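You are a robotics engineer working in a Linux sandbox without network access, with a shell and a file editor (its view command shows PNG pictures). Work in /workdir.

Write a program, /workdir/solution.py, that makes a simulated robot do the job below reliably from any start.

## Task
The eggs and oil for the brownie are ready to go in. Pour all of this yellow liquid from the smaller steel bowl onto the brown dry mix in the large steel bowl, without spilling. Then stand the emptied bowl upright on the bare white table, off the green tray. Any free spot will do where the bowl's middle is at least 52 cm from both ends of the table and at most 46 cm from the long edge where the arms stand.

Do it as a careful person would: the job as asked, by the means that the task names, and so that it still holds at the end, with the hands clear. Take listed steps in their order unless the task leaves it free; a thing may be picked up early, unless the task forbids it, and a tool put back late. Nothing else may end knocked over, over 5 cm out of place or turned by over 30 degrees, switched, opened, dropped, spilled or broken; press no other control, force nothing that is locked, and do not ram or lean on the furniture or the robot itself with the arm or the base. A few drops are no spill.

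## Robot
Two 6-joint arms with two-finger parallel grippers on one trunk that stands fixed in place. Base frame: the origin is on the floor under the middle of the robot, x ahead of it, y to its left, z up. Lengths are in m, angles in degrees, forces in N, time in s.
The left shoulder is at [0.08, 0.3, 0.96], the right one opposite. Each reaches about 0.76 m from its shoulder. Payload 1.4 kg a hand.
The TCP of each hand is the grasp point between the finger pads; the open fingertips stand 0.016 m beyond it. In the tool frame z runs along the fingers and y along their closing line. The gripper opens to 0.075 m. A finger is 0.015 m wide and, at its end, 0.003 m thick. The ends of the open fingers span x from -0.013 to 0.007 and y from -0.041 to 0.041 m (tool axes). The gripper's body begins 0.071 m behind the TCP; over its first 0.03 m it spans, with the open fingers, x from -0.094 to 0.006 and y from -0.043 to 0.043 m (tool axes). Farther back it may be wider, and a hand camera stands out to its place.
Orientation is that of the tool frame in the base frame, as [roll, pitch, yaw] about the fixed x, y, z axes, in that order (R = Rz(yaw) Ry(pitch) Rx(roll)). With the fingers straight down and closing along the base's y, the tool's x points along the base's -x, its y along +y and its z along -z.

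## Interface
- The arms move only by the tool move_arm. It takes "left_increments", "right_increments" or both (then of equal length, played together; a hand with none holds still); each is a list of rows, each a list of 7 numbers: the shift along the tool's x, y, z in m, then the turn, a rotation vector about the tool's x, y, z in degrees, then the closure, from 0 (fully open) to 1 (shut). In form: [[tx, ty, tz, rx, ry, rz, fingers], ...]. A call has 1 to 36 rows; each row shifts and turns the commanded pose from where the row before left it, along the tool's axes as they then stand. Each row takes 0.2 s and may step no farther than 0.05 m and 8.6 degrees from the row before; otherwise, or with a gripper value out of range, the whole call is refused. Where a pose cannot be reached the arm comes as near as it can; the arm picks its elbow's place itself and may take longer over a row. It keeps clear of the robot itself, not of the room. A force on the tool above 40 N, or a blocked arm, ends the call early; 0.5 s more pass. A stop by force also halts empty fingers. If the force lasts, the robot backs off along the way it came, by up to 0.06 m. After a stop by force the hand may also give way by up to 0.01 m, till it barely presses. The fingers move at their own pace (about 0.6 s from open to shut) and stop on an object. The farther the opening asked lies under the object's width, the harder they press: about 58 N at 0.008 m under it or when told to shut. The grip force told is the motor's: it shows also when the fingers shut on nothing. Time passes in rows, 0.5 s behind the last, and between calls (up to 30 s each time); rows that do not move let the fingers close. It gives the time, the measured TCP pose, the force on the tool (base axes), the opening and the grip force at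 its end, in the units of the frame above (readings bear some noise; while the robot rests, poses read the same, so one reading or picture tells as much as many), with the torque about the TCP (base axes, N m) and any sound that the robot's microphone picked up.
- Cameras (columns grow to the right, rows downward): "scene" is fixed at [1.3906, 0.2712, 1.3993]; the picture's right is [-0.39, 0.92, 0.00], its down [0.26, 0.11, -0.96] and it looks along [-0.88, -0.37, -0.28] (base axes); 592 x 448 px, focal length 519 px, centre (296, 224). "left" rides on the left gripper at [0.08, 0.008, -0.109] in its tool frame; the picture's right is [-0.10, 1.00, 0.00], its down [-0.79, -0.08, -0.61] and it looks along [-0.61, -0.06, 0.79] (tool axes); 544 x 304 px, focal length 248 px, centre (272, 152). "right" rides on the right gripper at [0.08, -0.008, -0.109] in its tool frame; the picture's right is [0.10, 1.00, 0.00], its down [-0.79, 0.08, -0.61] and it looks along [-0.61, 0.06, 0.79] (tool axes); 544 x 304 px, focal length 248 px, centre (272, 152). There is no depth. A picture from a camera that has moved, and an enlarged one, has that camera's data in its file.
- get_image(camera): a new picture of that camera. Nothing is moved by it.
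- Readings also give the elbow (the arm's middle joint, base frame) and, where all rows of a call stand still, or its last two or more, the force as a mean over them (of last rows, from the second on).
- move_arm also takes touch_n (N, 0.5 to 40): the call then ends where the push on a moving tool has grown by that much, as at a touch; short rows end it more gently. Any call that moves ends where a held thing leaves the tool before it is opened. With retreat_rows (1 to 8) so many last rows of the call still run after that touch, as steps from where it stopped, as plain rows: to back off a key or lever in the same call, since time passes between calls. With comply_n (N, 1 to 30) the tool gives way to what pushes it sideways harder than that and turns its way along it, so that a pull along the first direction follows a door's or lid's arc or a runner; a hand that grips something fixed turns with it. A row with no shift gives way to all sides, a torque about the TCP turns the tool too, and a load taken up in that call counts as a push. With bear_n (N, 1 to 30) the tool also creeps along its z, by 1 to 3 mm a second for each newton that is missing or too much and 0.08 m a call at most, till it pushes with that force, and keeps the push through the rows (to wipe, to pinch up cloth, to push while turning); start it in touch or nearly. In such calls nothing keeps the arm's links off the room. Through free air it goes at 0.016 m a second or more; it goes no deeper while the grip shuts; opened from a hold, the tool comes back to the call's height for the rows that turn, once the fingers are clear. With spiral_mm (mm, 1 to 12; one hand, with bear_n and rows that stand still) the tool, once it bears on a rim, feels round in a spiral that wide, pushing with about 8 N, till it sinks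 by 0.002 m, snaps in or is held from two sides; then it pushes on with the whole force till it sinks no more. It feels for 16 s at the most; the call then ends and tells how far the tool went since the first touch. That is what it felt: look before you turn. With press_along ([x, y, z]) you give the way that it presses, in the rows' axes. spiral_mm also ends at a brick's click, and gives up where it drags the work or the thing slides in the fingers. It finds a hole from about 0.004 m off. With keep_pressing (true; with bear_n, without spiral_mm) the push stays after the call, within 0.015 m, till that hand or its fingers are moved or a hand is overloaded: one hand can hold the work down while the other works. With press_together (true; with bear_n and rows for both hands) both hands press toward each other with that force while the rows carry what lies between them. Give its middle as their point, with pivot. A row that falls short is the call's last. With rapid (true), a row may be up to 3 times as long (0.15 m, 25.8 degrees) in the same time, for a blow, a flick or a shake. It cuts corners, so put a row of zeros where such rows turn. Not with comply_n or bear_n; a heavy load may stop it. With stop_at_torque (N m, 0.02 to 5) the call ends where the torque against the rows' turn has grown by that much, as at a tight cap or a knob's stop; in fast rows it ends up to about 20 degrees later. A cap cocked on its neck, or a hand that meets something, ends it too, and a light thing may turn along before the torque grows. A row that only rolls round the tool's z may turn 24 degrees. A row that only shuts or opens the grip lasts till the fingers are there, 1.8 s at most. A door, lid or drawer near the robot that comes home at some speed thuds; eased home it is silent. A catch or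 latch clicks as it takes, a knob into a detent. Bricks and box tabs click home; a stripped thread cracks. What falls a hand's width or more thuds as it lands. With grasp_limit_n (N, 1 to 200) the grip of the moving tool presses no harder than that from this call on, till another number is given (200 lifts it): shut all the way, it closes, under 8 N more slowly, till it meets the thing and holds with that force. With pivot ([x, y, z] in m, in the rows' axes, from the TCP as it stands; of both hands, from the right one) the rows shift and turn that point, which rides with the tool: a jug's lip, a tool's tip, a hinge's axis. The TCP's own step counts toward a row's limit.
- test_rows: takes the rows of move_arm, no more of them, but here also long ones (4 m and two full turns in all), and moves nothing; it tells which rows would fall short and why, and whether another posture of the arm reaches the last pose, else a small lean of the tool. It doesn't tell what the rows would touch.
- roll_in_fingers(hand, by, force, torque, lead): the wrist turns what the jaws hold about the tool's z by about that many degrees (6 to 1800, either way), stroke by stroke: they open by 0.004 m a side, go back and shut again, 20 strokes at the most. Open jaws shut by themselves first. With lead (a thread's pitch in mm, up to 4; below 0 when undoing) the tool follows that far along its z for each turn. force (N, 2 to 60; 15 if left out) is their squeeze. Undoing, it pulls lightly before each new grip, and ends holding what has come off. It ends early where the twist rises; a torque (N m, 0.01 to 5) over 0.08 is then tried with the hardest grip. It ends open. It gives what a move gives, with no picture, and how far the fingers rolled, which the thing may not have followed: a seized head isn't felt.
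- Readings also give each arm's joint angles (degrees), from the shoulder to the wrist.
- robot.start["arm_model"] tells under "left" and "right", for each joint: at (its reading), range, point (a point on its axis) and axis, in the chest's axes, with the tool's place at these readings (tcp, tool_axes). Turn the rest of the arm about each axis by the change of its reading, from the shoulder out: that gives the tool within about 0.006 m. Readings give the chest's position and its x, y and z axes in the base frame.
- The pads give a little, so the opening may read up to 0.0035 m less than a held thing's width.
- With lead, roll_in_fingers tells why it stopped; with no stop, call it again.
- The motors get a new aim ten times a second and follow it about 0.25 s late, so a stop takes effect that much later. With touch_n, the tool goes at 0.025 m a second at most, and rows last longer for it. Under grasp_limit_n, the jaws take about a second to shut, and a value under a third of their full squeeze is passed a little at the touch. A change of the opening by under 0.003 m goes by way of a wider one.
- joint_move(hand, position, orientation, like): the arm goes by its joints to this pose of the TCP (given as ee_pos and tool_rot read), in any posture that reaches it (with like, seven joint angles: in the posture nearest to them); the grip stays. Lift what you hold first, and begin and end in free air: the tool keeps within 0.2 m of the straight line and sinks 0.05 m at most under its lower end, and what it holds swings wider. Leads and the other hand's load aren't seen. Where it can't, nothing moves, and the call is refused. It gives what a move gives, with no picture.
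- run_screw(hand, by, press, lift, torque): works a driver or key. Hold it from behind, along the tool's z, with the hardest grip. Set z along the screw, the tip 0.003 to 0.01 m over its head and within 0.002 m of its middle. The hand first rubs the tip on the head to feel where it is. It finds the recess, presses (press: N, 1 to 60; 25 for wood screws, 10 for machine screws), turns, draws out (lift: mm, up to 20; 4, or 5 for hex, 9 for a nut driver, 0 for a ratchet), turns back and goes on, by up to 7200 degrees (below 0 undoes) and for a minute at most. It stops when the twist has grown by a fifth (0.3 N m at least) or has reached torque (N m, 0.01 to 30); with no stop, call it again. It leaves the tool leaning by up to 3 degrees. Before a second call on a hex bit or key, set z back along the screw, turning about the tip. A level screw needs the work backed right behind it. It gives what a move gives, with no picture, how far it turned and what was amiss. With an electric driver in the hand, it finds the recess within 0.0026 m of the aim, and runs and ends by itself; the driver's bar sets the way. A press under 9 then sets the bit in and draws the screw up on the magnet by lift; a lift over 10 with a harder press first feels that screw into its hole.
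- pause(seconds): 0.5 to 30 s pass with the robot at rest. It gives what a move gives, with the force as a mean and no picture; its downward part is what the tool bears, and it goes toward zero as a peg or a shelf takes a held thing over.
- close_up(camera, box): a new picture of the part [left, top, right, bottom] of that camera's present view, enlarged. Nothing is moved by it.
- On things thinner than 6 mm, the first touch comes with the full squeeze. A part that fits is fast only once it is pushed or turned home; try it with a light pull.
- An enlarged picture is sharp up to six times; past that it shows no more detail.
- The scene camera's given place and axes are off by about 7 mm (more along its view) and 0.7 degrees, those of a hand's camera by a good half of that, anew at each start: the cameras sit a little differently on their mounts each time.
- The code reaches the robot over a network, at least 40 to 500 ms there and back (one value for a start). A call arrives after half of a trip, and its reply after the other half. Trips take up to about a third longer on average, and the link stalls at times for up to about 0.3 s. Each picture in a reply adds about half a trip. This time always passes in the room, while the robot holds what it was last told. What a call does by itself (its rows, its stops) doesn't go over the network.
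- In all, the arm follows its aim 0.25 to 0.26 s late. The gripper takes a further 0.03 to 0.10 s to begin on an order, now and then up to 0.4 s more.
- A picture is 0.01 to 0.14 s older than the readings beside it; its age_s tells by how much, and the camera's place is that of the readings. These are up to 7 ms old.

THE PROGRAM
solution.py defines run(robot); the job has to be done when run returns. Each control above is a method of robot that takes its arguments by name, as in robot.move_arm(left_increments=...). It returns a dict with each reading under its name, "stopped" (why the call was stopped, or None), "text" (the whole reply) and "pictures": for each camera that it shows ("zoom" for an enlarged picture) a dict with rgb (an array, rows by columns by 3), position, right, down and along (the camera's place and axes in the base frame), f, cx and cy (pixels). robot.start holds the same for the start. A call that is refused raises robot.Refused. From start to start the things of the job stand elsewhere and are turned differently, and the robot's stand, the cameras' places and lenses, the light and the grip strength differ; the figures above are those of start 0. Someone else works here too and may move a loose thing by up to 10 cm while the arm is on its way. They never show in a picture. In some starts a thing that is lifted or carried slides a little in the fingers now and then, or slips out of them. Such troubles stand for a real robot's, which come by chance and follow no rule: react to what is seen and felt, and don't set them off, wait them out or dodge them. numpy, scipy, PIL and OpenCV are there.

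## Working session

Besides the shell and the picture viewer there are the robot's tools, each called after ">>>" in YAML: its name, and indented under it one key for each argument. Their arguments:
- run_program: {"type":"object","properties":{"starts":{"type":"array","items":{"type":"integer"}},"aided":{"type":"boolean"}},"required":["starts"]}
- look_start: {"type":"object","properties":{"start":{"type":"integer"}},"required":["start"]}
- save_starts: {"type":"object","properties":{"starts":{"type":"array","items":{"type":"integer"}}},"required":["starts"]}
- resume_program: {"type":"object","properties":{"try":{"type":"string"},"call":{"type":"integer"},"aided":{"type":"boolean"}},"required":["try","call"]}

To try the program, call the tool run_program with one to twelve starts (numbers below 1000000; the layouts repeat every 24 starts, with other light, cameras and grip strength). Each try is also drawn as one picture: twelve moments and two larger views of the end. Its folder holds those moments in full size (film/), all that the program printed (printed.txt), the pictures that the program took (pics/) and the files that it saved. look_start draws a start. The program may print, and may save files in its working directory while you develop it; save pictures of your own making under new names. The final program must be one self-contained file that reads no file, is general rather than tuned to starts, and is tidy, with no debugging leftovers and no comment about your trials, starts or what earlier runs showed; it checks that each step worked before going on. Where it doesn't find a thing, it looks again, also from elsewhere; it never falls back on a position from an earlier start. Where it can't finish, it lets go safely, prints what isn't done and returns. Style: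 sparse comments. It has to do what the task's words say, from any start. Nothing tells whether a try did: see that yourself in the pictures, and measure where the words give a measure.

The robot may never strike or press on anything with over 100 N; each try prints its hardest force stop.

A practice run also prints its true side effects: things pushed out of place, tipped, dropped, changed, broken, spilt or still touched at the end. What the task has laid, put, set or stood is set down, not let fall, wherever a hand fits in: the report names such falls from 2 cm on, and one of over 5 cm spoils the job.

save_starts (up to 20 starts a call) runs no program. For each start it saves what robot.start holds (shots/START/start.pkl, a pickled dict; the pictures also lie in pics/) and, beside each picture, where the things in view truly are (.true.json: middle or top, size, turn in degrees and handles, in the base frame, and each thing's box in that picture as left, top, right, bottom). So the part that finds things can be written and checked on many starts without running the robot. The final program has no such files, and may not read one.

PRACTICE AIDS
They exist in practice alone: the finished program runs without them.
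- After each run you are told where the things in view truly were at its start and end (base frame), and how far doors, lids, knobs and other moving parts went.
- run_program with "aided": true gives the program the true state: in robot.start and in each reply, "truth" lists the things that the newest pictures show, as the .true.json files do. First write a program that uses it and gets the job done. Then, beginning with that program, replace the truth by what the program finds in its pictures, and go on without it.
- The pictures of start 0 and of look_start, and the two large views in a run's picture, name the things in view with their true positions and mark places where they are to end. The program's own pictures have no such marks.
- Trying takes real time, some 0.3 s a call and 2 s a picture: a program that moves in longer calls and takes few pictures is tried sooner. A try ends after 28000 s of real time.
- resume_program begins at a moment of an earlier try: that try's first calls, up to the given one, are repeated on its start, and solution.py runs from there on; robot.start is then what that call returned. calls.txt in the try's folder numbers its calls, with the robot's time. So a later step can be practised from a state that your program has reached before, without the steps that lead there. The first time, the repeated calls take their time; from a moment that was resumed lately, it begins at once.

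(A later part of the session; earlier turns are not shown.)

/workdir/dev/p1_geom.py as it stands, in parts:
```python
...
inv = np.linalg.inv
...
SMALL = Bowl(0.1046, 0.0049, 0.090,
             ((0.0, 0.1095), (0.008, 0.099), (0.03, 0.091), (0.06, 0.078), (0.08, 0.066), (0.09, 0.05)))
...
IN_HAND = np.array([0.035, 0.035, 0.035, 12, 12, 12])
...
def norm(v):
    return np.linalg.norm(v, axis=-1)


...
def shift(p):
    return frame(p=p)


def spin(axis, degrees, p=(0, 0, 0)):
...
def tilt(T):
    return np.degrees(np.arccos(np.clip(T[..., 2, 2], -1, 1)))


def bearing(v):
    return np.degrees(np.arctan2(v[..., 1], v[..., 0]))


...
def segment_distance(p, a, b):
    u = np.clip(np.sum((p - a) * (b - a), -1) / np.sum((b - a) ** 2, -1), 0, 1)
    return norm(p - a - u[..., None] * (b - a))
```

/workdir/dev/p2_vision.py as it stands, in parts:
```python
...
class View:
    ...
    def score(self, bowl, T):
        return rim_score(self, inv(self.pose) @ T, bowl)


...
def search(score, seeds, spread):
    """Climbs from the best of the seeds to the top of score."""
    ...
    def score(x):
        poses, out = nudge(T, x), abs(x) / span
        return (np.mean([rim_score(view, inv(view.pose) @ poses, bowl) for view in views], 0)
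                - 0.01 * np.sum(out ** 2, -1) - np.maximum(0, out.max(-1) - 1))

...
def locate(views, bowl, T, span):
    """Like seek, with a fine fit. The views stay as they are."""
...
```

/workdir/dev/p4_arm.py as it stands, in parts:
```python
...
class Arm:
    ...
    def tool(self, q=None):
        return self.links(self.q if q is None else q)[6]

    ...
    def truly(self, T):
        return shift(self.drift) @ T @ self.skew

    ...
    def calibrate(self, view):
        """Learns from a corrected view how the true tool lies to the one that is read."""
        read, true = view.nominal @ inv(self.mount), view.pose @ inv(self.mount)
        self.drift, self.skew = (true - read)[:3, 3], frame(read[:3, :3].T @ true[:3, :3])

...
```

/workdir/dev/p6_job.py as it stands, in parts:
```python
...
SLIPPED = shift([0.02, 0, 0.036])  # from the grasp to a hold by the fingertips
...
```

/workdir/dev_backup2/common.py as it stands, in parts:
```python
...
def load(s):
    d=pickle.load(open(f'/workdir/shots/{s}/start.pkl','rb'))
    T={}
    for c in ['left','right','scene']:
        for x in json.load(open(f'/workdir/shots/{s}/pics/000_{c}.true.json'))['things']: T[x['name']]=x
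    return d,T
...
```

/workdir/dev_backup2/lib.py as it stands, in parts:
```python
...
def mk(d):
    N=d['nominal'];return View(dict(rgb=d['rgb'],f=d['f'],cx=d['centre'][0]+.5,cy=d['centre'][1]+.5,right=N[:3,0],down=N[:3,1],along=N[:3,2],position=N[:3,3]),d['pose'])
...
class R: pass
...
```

```bash
cd /workdir; sed -n '/^   4[0-9] /,/^   7[0-9] /p' runs/017_start82/printed.txt | cut -c1-200 | head -50; python3 - <<'E'
import glob,re,numpy as np
good=[];bad=[]
for f in sorted(glob.glob('runs/0[12]*/printed.txt')):
    if f[5:8]<'017': continue
    for l in open(f):
        m=re.search(r'(\d+) gauge S d (\[.*?\]) ([\d.]+) sc ([-\d.]+) \[ ?([-\d.]+) +([-\d.]+) *\] TRUE-this \[(.*?)\] tilt (\d+)/(\d+)',l)
        if m:
            e=np.linalg.norm([float(x) for x in m[7].split()])
            (good if e<18 else bad).append((max(float(m[5]),float(m[6])),float(m[4]),round(e),f[5:-12],m[1],m[8],m[9]))
print(len(good),len(bad))
print('good lowest max');[print(r) for r in sorted(good)[:12]]
print('good lowest mean');[print(r) for r in sorted(good,key=lambda r:r[1])[:22]]
print('bad highest max');[print(r) for r in sorted(bad)[::-1][:16]]
E
```

```text
   43 r 9 t 82.6 (460) e [-0.  1.  1.] lag [-0.3  0.1 -0.   0.1  0.1 -0.4] ld 5.7/46 w 0.0091 53  
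   44 r 9 t 85.0 (507) e [ 4. -7. 13.] lag [ 0.4  0.8  0.3  1.4  2.  -0.1] ld 5.7/39 w 0.0091 53  
   45 r 9 t 87.5 (580) e [ 4. -9. 18.] lag [ 0.5  1.3  0.2  2.   2.1 -0.1] ld 5.7/36 w 0.0091 53  
      held TRUE-this [ 32. -43. -42.] tilt 43/22 room 20.0 21.0
     48 gauge S d [-22.  13. -22.] 5.4 sc 0.38 [0.42 0.35] TRUE-this [ 46. -44. -41.] tilt 43/27
      hold [ 0.082  0.013 -0.03 ] [-0.615  0.466 -0.636] yellow 0.667 nan
     48 track L d [-1.  2. -2.] 0.4 sc 0.47 [0.53 0.42] TRUE-this [-0. -3.  2.] tilt 0/0
   49 r 10 t 91.3 (904) e [0. 3. 1.] lag [-0.2  0.3 -0.6  0.7 -0.2 -0.6] ld 5.7/53 w 0.0091 53  
   50 r 10 t 94.0 (951) e [0. 2. 4.] lag [-0.2  0.3  0.1  0.3 -0.2 -0.4] ld 5.7/52 w 0.0091 53  
   51 r 10 t 96.6 (1075) e [-0.  1.  6.] lag [-0.1  1.1 -1.1  1.3 -0.1 -0.3] ld 5.7/52 w 0.0091 53  
      held TRUE-this [ -1.  -8. -65.] tilt 24/0 room 9.0 10.0
     54 gauge S d [-33.   4.  22.] 9.9 sc 0.35 [0.18 0.52] TRUE-this [ 25. -13. -95.] tilt 24/11
      hold [ 0.082  0.013 -0.03 ] [-0.615  0.466 -0.636] yellow nan nan
   55 r 7 t 99.7 (1235) e [-0.  1.  4.] lag [-0.   0.6 -0.3  0.4 -0.1 -0.2] ld 5.7/58 w 0.0091 53  
   56 r 7 t 101.7 (1284) e [ 8.  0. 30.] lag [-0.   1.9  0.6  2.5 -0.2 -0.8] ld 5.7/35 w 0.0091 53  
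      held TRUE-this [ 12.  -9. -36.] tilt 20/0 room 26.0 13.0
     59 gauge S d [-28.   6.   4.] 9.1 sc 0.32 [0.17 0.46] TRUE-this [ 35.  -9. -77.] tilt 20/8
      hold [ 0.082  0.013 -0.03 ] [-0.615  0.466 -0.636] yellow 0.0 nan
   60 r 9 t 105.1 (1306) e [28.  0. 59.] lag [ 0.1  2.1  2.   7.1 -0.6 -2.8] ld 5.7/2 w 0.0091 53  
      held TRUE-this [44. -7.  5.] tilt 13/0 room 37.0 30.0
   61 r 10 t 107.8 (1317) e [27. -1. 60.] lag [ 0.1  2.6  1.5  7.3 -0.6 -2.7] ld 2.9/32 w 0.0091 53  
   62 r 10 t 110.4 (1326) e [25. -1. 60.] lag [ 0.2  2.7  1.6  6.8 -0.4 -2.6] ld 0.0/65 w 0.0093 53  
      held TRUE-this [44. -8. 12.] tilt 11/0 room 41.0 40.0
     65 gauge S d [ 22.   2. -19.] 11.1 sc 0.32 [0.31 0.33] TRUE-this [ -8. -15. -46.] tilt 11/19
      hold [ 0.082  0.013 -0.03 ] [-0.615  0.466 -0.636] yellow nan nan
   66 r 3 t 112.7 (1340) e [21. -1. 49.] lag [ 0.2  2.2  1.2  5.7 -0.2 -2.7] ld 0.0/53 w 0.0097 53  
      held TRUE-this [42. -8.  3.] tilt 10/0 room 40.0 40.0
   67 r 3 t 114.0 (1344) e [17. -2. 43.] lag [ 0.2  2.4  0.7  4.7  0.1 -2.6] ld 0.0/46 w 0.0104 54  
      held TRUE-this [43. -7.  7.] tilt 4/0 room 41.0 40.0
     70 gauge S d [ 33.   1. -35.] 10.4 sc 0.48 [0.49 0.48] TRUE-this [ -6.   3. -13.] tilt 4/9
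      hold [ 0.082  0.013 -0.03 ] [-0.615  0.466 -0.636] yellow 0.766 nan
   71 r 3 t 116.2 (1357) e [13. -2. 31.] lag [ 0.2  2.  -0.4  4.7  0.2 -2.4] ld 0.0/34 w 0.0108 53  
427 42
good lowest max
(0.43, 0.4, 6, '020_start98', '64', '74', '82')
(0.47, 0.38, 9, '020_start93', '65', '78', '84')
(0.49, 0.42, 11, '020_start87', '103', '73', '70')
(0.49, 0.48, 15, '017_start82', '70', '4', '9')
(0.5, 0.42, 8, '023_start90', '62', '71', '69')
(0.54, 0.45, 3, '020_start93', '59', '47', '48')
(0.56, 0.45, 15, '020_start98', '58', '44', '39')
(0.58, 0.47, 12, '023_start87', '57', '40', '48')
(0.58, 0.56, 16, '020_start87', '325', '1', '1')
(0.59, 0.5, 3, '020_start80', '187', '72', '72')
(0.59, 0.59, 14, '020_start87', '321', '0', '0')
(0.6, 0.49, 7, '023_start80', '62', '72', '74')
good lowest mean
(0.71, 0.36, 15, '017_start80', '52', '2', '2')
(0.75, 0.38, 5, '017_start86', '52', '1', '1')
(0.47, 0.38, 9, '020_start93', '65', '78', '84')
(0.43, 0.4, 6, '020_start98', '64', '74', '82')
(0.49, 0.42, 11, '020_start87', '103', '73', '70')
(0.5, 0.42, 8, '023_start90', '62', '71', '69')
(0.54, 0.45, 3, '020_start93', '59', '47', '48')
(0.56, 0.45, 15, '020_start98', '58', '44', '39')
(0.58, 0.47, 12, '023_start87', '57', '40', '48')
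(0.49, 0.48, 15, '017_start82', '70', '4', '9')
(0.61, 0.48, 8, '020_start88', '462', '2', '2')
(0.6, 0.49, 7, '023_start80', '62', '72', '74')
(0.59, 0.5, 3, '020_start80', '187', '72', '72')
(0.68, 0.5, 5, '020_start80', '201', '1', '0')
(0.84, 0.5, 17, '020_start89', '63', '68', '68')
(0.77, 0.52, 11, '017_start81', '52', '3', '2')
(0.65, 0.52, 6, '020_start87', '97', '45', '50')
(0.73, 0.52, 8, '020_start98', '78', '2', '2')
(0.74, 0.53, 5, '023_start90', '76', '1', '1')
(0.74, 0.55, 17, '020_start87', '113', '24', '19')
(0.85, 0.55, 12, '025_start24007', '59', '45', '45')
(0.58, 0.56, 16, '020_start87', '325', '1', '1')
bad highest max
(0.72, 0.62, 27, '023_start87', '74', '20', '14')
(0.67, 0.4, 61, '017_start82', '42', '25', '11')
(0.62, 0.51, 34, '017_start87', '35', '12', '3')
(0.52, 0.35, 99, '017_start82', '54', '24', '11')
(0.5, 0.43, 19, '023_start87', '63', '69', '81')
(0.46, 0.32, 85, '017_start82', '59', '20', '8')
(0.42, 0.38, 76, '017_start82', '48', '43', '27')
(0.42, 0.37, 111, '017_start87', '177', '50', '7')
(0.42, 0.34, 112, '017_start87', '136', '49', '5')
(0.42, 0.33, 125, '017_start87', '131', '58', '15')
(0.41, 0.34, 132, '017_start87', '147', '48', '16')
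(0.39, 0.37, 69, '020_start90', '281', '43', '7')
(0.39, 0.33, 80, '020_start90', '327', '45', '17')
(0.39, 0.32, 80, '020_start90', '345', '45', '18')
(0.39, 0.32, 78, '020_start90', '316', '45', '18')
(0.38, 0.34, 124, '017_start87', '153', '47', '34')
```

```bash
cd /workdir/dev; nproc; cat > t17.py <<'E'
from lib import *
from multiprocessing import Pool
def hanging(grasp, angle):
    return spin(1, angle, SMALL.radius * X) @ shift(-SMALL.radius * X) @ SLIPPED @ grasp
def cases(f):
    log=pickle.load(open(f,'rb'));name=f.split('/')[-2];out=[]
    r=R();r.start=log[0]['start'];arms={s:Arm(r,s) for s in('left','right')};side=None;grasp=None
    for e in log:
        if e['kind']=='move': side=e['side'];M=e['meas'];w=e['reply'][side+'_width']
        if e['kind']=='draw' and e['tag']=='inspect': arms[side].calibrate(mk(e['views'][0]));grasp=None
        if e['kind']=='draw' and e['tag']=='gauge':
            views=[mk(d) for d in e['views']];tool=arms[side].truly(M);T=e['bowls'][0][1]
            if grasp is None:
                grasp=inv(T)@tool
            s0=[v.score(SMALL,T) for v in views]
            if np.mean(s0)>0.6: continue
            t=e['truth'].get('small mixing bowl');line='%s %3d w%.1f true %s |'%(name,e['n'],w*1000,t and t['tilt'])
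            for a in (None,12,32,52):
                P=T if a is None else locate(views,SMALL,tool@inv(hanging(grasp,a)),IN_HAND)[0]
                h=inv(P)@tool;h=spin(2,bearing(grasp[:3,3])-bearing(h[:3,3]))@h
                s=[v.score(SMALL,P) for v in views]
                line+=' %.2f(%.2f) e%3d t%2d d%2d |'%(np.mean(s),max(s),1000*norm(t['centre']-(P@[0,0,-.044,1])[:3]) if t else -1,tilt(P),1000*segment_distance(h[:3,3],grasp[:3,3],(SLIPPED@grasp)[:3,3]))
            out.append(line)
    return out[:9]
if __name__=='__main__':
    fs=[f for f in sorted(glob.glob('/workdir/runs/*/log.pkl')) if f.split('/')[-2][:3] in('017','019','020','021','023','025')]
    with Pool(4) as p:
        for o in p.imap(cases,fs):
            for l in o: print(l)
E
OMP_NUM_THREADS=1 timeout 560 python3 t17.py
```

```text
2
017_start80  52 w10.1 true 2 | 0.36(0.71) e 19 t 2 d15 | 0.26(0.27) e 58 t10 d22 | 0.24(0.31) e 77 t22 d20 | 0.17(0.24) e101 t52 d 8 |
017_start81  45 w10.0 true 23 | 0.59(0.76) e  9 t20 d 6 | 0.40(0.70) e 54 t27 d 7 | 0.39(0.60) e103 t39 d32 | 0.29(0.29) e146 t63 d36 |
017_start81  52 w10.0 true 3 | 0.52(0.77) e 13 t 2 d 1 | 0.36(0.61) e 60 t 1 d19 | 0.29(0.37) e 59 t31 d 1 | 0.18(0.19) e 95 t47 d11 |
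017_start82  42 w9.1 true 25 | 0.40(0.67) e 63 t10 d29 | 0.87(0.87) e  5 t24 d 3 | 0.87(0.87) e  5 t24 d 3 | 0.43(0.56) e 22 t36 d 2 |
017_start82  48 w9.1 true 43 | 0.38(0.42) e 70 t26 d15 | 0.59(0.74) e  2 t42 d 5 | 0.59(0.74) e  3 t42 d 5 | 0.42(0.53) e 51 t64 d 9 |
017_start82  54 w9.1 true 24 | 0.35(0.52) e 98 t11 d22 | 0.78(0.96) e  3 t22 d 6 | 0.78(0.96) e  4 t23 d 7 | 0.39(0.46) e 75 t37 d36 |
017_start82  59 w9.1 true 20 | 0.32(0.46) e 83 t 7 d27 | 0.74(0.88) e  7 t18 d 6 | 0.75(0.88) e  3 t21 d 5 | 0.35(0.40) e 54 t51 d 7 |
017_start82  65 w9.3 true 11 | 0.32(0.33) e 47 t18 d 5 | 0.75(0.87) e  4 t10 d 8 | 0.75(0.87) e  3 t10 d 8 | 0.29(0.33) e 50 t37 d 7 |
017_start82  70 w10.4 true 4 | 0.48(0.49) e 17 t 8 d10 | 0.76(0.84) e  2 t 2 d 6 | 0.50(0.50) e  8 t 7 d 9 | 0.27(0.31) e 67 t49 d 1 |
017_start86  52 w10.4 true 1 | 0.38(0.75) e 10 t 0 d 1 | 0.28(0.36) e 38 t18 d17 | 0.23(0.24) e 49 t36 d 8 | 0.17(0.23) e 97 t42 d23 |
017_start87  35 w9.8 true 12 | 0.51(0.62) e 40 t 3 d 0 | 0.71(0.77) e  8 t11 d11 | 0.46(0.67) e 73 t28 d23 | 0.30(0.40) e101 t67 d58 |
017_start87 131 w2.6 true 58 | 0.33(0.42) e128 t15 d 5 | 0.45(0.63) e 98 t 1 d13 | 0.47(0.48) e 83 t31 d28 | 0.56(0.82) e 11 t57 d 3 |
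017_start87 136 w2.4 true 49 | 0.34(0.42) e117 t 4 d16 | 0.44(0.58) e118 t 1 d22 | 0.47(0.54) e 51 t27 d 5 | 0.56(0.72) e  5 t53 d 3 |
017_start87 142 w2.4 true 46 | 0.32(0.37) e134 t18 d14 | 0.40(0.49) e119 t 6 d19 | 0.42(0.48) e 75 t22 d16 | 0.50(0.69) e  3 t49 d 5 |
017_start87 147 w2.6 true 48 | 0.34(0.41) e137 t16 d17 | 0.42(0.53) e118 t 1 d24 | 0.46(0.47) e 57 t31 d17 | 0.54(0.73) e  2 t51 d 6 |
017_start87 153 w2.4 true 47 | 0.34(0.38) e129 t34 d 7 | 0.39(0.41) e 84 t20 d16 | 0.47(0.58) e 74 t23 d14 | 0.52(0.70) e  3 t48 d 4 |
017_start87 158 w2.4 true 50 | 0.35(0.35) e133 t29 d 7 | 0.43(0.61) e121 t 0 d20 | 0.48(0.58) e 53 t26 d 5 | 0.48(0.72) e  4 t52 d 5 |
017_start87 163 w2.4 true 51 | 0.35(0.37) e129 t24 d 7 | 0.42(0.62) e114 t 0 d 8 | 0.48(0.61) e 74 t23 d 8 | 0.49(0.72) e  5 t52 d 4 |
017_start87 168 w2.4 true 52 | 0.35(0.37) e129 t24 d 7 | 0.44(0.62) e121 t 0 d16 | 0.48(0.61) e 75 t23 d 8 | 0.50(0.72) e  6 t53 d 4 |
017_start89  76 w10.7 true 1 | 0.60(0.85) e  6 t 1 d 3 | 0.28(0.35) e 83 t17 d38 | 0.33(0.48) e 94 t37 d31 | 0.36(0.57) e 96 t45 d19 |
017_start90  54 w10.1 true 2 | 0.60(0.79) e 10 t 1 d 3 | 0.31(0.36) e 86 t 5 d48 | 0.26(0.31) e 98 t35 d40 | 0.23(0.27) e104 t40 d32 |
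020_start80 187 w9.7 true 72 | 0.50(0.59) e  6 t72 d 2 | 0.50(0.58) e  6 t72 d 2 | 0.25(0.28) e 73 t82 d 4 | 0.25(0.29) e 93 t102 d 4 |
020_start80 201 w9.7 true 1 | 0.50(0.68) e 11 t 0 d 4 | 0.30(0.33) e 55 t 4 d13 | 0.25(0.34) e 79 t25 d12 | 0.20(0.23) e123 t52 d14 |
020_start87  92 w10.3 true 23 | 0.57(0.82) e 17 t20 d 4 | 0.41(0.66) e 55 t29 d 1 | 0.36(0.39) e 63 t59 d17 | 0.29(0.30) e 92 t69 d27 |
020_start87  97 w10.3 true 45 | 0.52(0.65) e  8 t50 d 7 | 0.41(0.49) e 18 t61 d10 | 0.30(0.41) e 69 t71 d10 | 0.28(0.37) e 88 t81 d10 |
020_start87 103 w10.1 true 73 | 0.42(0.49) e 17 t69 d22 | 0.36(0.49) e 27 t76 d 2 | 0.25(0.33) e 98 t87 d14 | 0.30(0.34) e121 t115 d18 |
020_start87 113 w10.1 true 24 | 0.55(0.74) e 24 t18 d 5 | 0.40(0.65) e 52 t30 d 2 | 0.38(0.41) e 62 t60 d17 | 0.25(0.37) e118 t76 d39 |
020_start87 118 w10.1 true 7 | 0.59(0.62) e  1 t 6 d 6 | 0.45(0.55) e 42 t23 d19 | 0.33(0.41) e 64 t36 d41 | 0.26(0.33) e 68 t53 d18 |
020_start87 321 w10.1 true 0 | 0.59(0.59) e 10 t 0 d 8 | 0.57(0.62) e 21 t13 d10 | 0.37(0.42) e 65 t30 d36 | 0.34(0.38) e 95 t56 d 4 |
020_start87 325 w10.1 true 1 | 0.56(0.58) e 11 t 0 d 9 | 0.58(0.60) e 20 t13 d12 | 0.37(0.41) e 63 t30 d32 | 0.34(0.38) e 94 t56 d 5 |
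020_start88 462 w10.1 true 2 | 0.48(0.61) e  9 t 1 d 1 | 0.41(0.56) e 25 t12 d 1 | 0.27(0.30) e110 t24 d36 | 0.30(0.34) e 98 t51 d15 |
020_start89  58 w9.7 true 44 | 0.59(0.89) e  6 t47 d11 | 0.46(0.81) e 44 t45 d32 | 0.48(0.56) e 81 t66 d29 | 0.32(0.46) e123 t72 d35 |
020_start89  63 w9.5 true 68 | 0.50(0.84) e 16 t67 d 6 | 0.35(0.46) e 59 t71 d10 | 0.27(0.32) e125 t76 d49 | 0.31(0.41) e144 t114 d53 |
020_start90 268 w4.6 true 40 | 0.36(0.36) e 71 t 8 d 3 | 0.51(0.61) e 21 t32 d 6 | 0.89(0.92) e  8 t41 d 4 | 0.89(0.92) e  7 t42 d 5 |
020_start90 272 w2.8 true 45 | 0.35(0.36) e 77 t 6 d 5 | 0.36(0.37) e 69 t 8 d 4 | 0.79(0.92) e  8 t40 d 3 | 0.88(0.94) e  3 t45 d 4 |
020_start90 278 w2.8 true 43 | 0.33(0.36) e 77 t 9 d12 | 0.37(0.38) e 59 t 9 d 3 | 0.63(0.73) e 13 t34 d 4 | 0.87(0.93) e  4 t43 d 3 |
020_start90 281 w3.8 true 43 | 0.37(0.39) e 70 t 6 d 3 | 0.40(0.41) e 45 t17 d 3 | 0.87(0.94) e  4 t41 d 3 | 0.87(0.94) e  5 t41 d 4 |
020_start90 286 w2.4 true 44 | 0.34(0.38) e 70 t 7 d 3 | 0.32(0.38) e 75 t 9 d 6 | 0.47(0.48) e 34 t33 d 6 | 0.84(0.92) e 11 t44 d 3 |
020_start90 289 w3.5 true 44 | 0.35(0.36) e 72 t 6 d 6 | 0.40(0.43) e 47 t18 d 4 | 0.84(0.90) e  9 t42 d 3 | 0.87(0.92) e  5 t43 d 3 |
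020_start90 293 w2.4 true 45 | 0.30(0.30) e 84 t11 d 9 | 0.32(0.40) e 82 t17 d39 | 0.46(0.68) e 33 t36 d 6 | 0.58(0.66) e 26 t39 d 3 |
020_start90 296 w2.8 true 48 | 0.32(0.38) e 87 t13 d19 | 0.39(0.42) e 51 t20 d 5 | 0.58(0.85) e 20 t40 d 4 | 0.87(0.94) e  5 t46 d 3 |
020_start90 300 w2.4 true 45 | 0.32(0.38) e 83 t17 d38 | 0.32(0.38) e 84 t17 d37 | 0.46(0.75) e 34 t37 d 5 | 0.57(0.57) e 17 t53 d 9 |
020_start93  59 w9.9 true 47 | 0.45(0.54) e  4 t47 d 2 | 0.40(0.51) e  6 t55 d 8 | 0.39(0.40) e 74 t75 d 1 | 0.29(0.34) e 76 t77 d 2 |
020_start93  65 w9.7 true 78 | 0.38(0.47) e  9 t84 d 9 | 0.36(0.41) e 27 t71 d 4 | 0.29(0.34) e 97 t81 d14 | 0.27(0.31) e127 t97 d16 |
020_start98  54 w10.1 true 22 | 0.56(0.77) e 16 t20 d 6 | 0.44(0.75) e 32 t31 d14 | 0.39(0.39) e 92 t57 d 8 | 0.31(0.45) e111 t54 d18 |
020_start98  58 w10.1 true 44 | 0.45(0.56) e 20 t39 d 5 | 0.41(0.42) e 28 t58 d 1 | 0.38(0.39) e 74 t74 d23 | 0.32(0.37) e 96 t74 d20 |
020_start98  64 w9.8 true 74 | 0.40(0.43) e 10 t82 d11 | 0.35(0.40) e 24 t68 d 8 | 0.30(0.42) e 78 t84 d41 | 0.29(0.31) e126 t101 d 7 |
020_start98  74 w9.8 true 24 | 0.56(0.71) e 19 t21 d 7 | 0.46(0.71) e 35 t34 d15 | 0.39(0.44) e 84 t56 d11 | 0.31(0.38) e118 t64 d11 |
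020_start98  78 w9.8 true 2 | 0.52(0.73) e 13 t 2 d 2 | 0.31(0.36) e 43 t21 d16 | 0.27(0.27) e 78 t37 d24 | 0.22(0.26) e 94 t49 d24 |
021_start105  62 w9.8 true None | 0.48(0.58) e -1 t73 d22 | 0.36(0.51) e -1 t73 d 1 | 0.27(0.33) e -1 t90 d 5 | 0.38(0.43) e -1 t109 d15 |
021_start110 114 w9.4 true None | 0.43(0.49) e -1 t70 d19 | 0.33(0.43) e -1 t82 d33 | 0.33(0.35) e -1 t74 d16 | 0.37(0.57) e -1 t102 d10 |
021_start110 128 w9.4 true None | 0.40(0.81) e -1 t 1 d15 | 0.29(0.39) e -1 t19 d26 | 0.23(0.25) e -1 t26 d19 | 0.18(0.27) e -1 t37 d27 |
021_start111  62 w9.6 true None | 0.47(0.59) e -1 t74 d17 | 0.34(0.41) e -1 t82 d33 | 0.31(0.37) e -1 t95 d 2 | 0.32(0.33) e -1 t111 d 1 |
021_start111  76 w9.6 true None | 0.58(0.60) e -1 t 1 d 6 | 0.56(0.60) e -1 t 9 d 1 | 0.32(0.33) e -1 t44 d 7 | 0.34(0.39) e -1 t50 d 9 |
021_start112  52 w9.9 true None | 0.56(0.82) e -1 t19 d 6 | 0.43(0.71) e -1 t25 d11 | 0.40(0.59) e -1 t34 d47 | 0.26(0.29) e -1 t67 d25 |
021_start112  56 w9.9 true None | 0.55(0.77) e -1 t41 d 7 | 0.46(0.68) e -1 t61 d 3 | 0.33(0.48) e -1 t72 d29 | 0.27(0.40) e -1 t73 d 6 |
021_start112  62 w9.7 true None | 0.47(0.61) e -1 t69 d21 | 0.42(0.60) e -1 t70 d14 | 0.27(0.35) e -1 t98 d14 | 0.26(0.37) e -1 t111 d 5 |
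021_start112  73 w9.2 true None | 0.55(0.73) e -1 t29 d 9 | 0.38(0.62) e -1 t35 d36 | 0.38(0.55) e -1 t38 d32 | 0.25(0.33) e -1 t71 d48 |
021_start113  54 w10.6 true None | 0.60(0.87) e -1 t22 d 3 | 0.33(0.52) e -1 t28 d20 | 0.34(0.47) e -1 t40 d51 | 0.27(0.29) e -1 t55 d48 |
021_start113  64 w10.2 true None | 0.47(0.82) e -1 t71 d12 | 0.34(0.43) e -1 t76 d12 | 0.29(0.37) e -1 t82 d27 | 0.25(0.34) e -1 t91 d51 |
021_start114  82 w9.6 true None | 0.48(0.67) e -1 t 2 d 3 | 0.29(0.37) e -1 t11 d42 | 0.22(0.23) e -1 t21 d36 | 0.16(0.17) e -1 t53 d28 |
021_start121  64 w10.2 true None | 0.42(0.47) e -1 t64 d11 | 0.36(0.41) e -1 t78 d 9 | 0.29(0.31) e -1 t91 d28 | 0.29(0.31) e -1 t103 d17 |
021_start123  59 w10.5 true None | 0.45(0.55) e -1 t41 d 1 | 0.45(0.54) e -1 t59 d 6 | 0.35(0.36) e -1 t72 d25 | 0.29(0.36) e -1 t84 d22 |
021_start123  65 w10.2 true None | 0.38(0.42) e -1 t84 d11 | 0.35(0.36) e -1 t83 d36 | 0.28(0.28) e -1 t90 d25 | 0.27(0.30) e -1 t101 d26 |
021_start123  76 w10.2 true None | 0.59(0.60) e -1 t18 d 3 | 0.43(0.64) e -1 t36 d 0 | 0.35(0.36) e -1 t63 d19 | 0.30(0.39) e -1 t71 d36 |
021_start125  56 w10.0 true None | 0.47(0.56) e -1 t41 d 5 | 0.41(0.51) e -1 t55 d 6 | 0.34(0.41) e -1 t67 d15 | 0.32(0.37) e -1 t73 d 7 |
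021_start125  62 w9.9 true None | 0.37(0.38) e -1 t69 d 5 | 0.32(0.33) e -1 t69 d 4 | 0.25(0.26) e -1 t80 d28 | 0.20(0.25) e -1 t95 d18 |
021_start125  76 w9.9 true None | 0.53(0.81) e -1 t 0 d10 | 0.29(0.45) e -1 t14 d26 | 0.29(0.49) e -1 t22 d11 | 0.19(0.27) e -1 t61 d24 |
021_start127  82 w10.2 true None | 0.59(0.88) e -1 t 1 d 8 | 0.36(0.41) e -1 t14 d 0 | 0.22(0.22) e -1 t38 d 0 | 0.21(0.21) e -1 t56 d15 |
021_start127  86 w10.2 true None | 0.56(0.86) e -1 t 0 d 5 | 0.33(0.40) e -1 t18 d 4 | 0.21(0.24) e -1 t42 d 0 | 0.13(0.14) e -1 t51 d22 |
023_start80  62 w9.5 true 72 | 0.49(0.60) e 10 t73 d 1 | 0.36(0.41) e  6 t69 d 0 | 0.27(0.30) e 74 t83 d 6 | 0.29(0.33) e 93 t102 d29 |
023_start80  76 w9.2 true 1 | 0.60(0.67) e 16 t 1 d 9 | 0.30(0.34) e 56 t 8 d 6 | 0.26(0.32) e 87 t30 d13 | 0.22(0.25) e106 t61 d29 |
023_start87  52 w9.8 true 24 | 0.56(0.77) e 10 t26 d 4 | 0.40(0.64) e 59 t29 d 3 | 0.35(0.36) e 73 t56 d27 | 0.32(0.33) e 99 t57 d23 |
023_start87  57 w9.8 true 40 | 0.47(0.58) e  8 t48 d 8 | 0.33(0.48) e 53 t55 d14 | 0.28(0.30) e 49 t73 d 9 | 0.22(0.25) e148 t79 d31 |
023_start87  63 w9.6 true 69 | 0.43(0.50) e 24 t80 d29 | 0.35(0.36) e 14 t68 d 8 | 0.25(0.31) e 71 t88 d 7 | 0.24(0.32) e 88 t98 d17 |
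023_start88  85 w10.1 true 12 | 0.56(0.62) e 12 t 6 d 9 | 0.69(0.72) e  9 t11 d 8 | 0.38(0.39) e 22 t17 d 3 | 0.34(0.36) e 82 t51 d 9 |
023_start90  62 w10.1 true 71 | 0.42(0.50) e  4 t68 d15 | 0.35(0.45) e 20 t74 d 1 | 0.33(0.39) e 94 t88 d15 | 0.24(0.26) e 97 t98 d25 |
023_start90  76 w10.1 true 1 | 0.53(0.74) e  9 t 0 d 5 | 0.30(0.33) e 83 t11 d31 | 0.26(0.31) e114 t26 d33 | 0.24(0.27) e 98 t36 d21 |
025_start24007  59 w10.3 true 45 | 0.55(0.85) e 19 t45 d 5 | 0.34(0.41) e 67 t67 d35 | 0.41(0.51) e 67 t70 d21 | 0.26(0.30) e144 t85 d40 |
```

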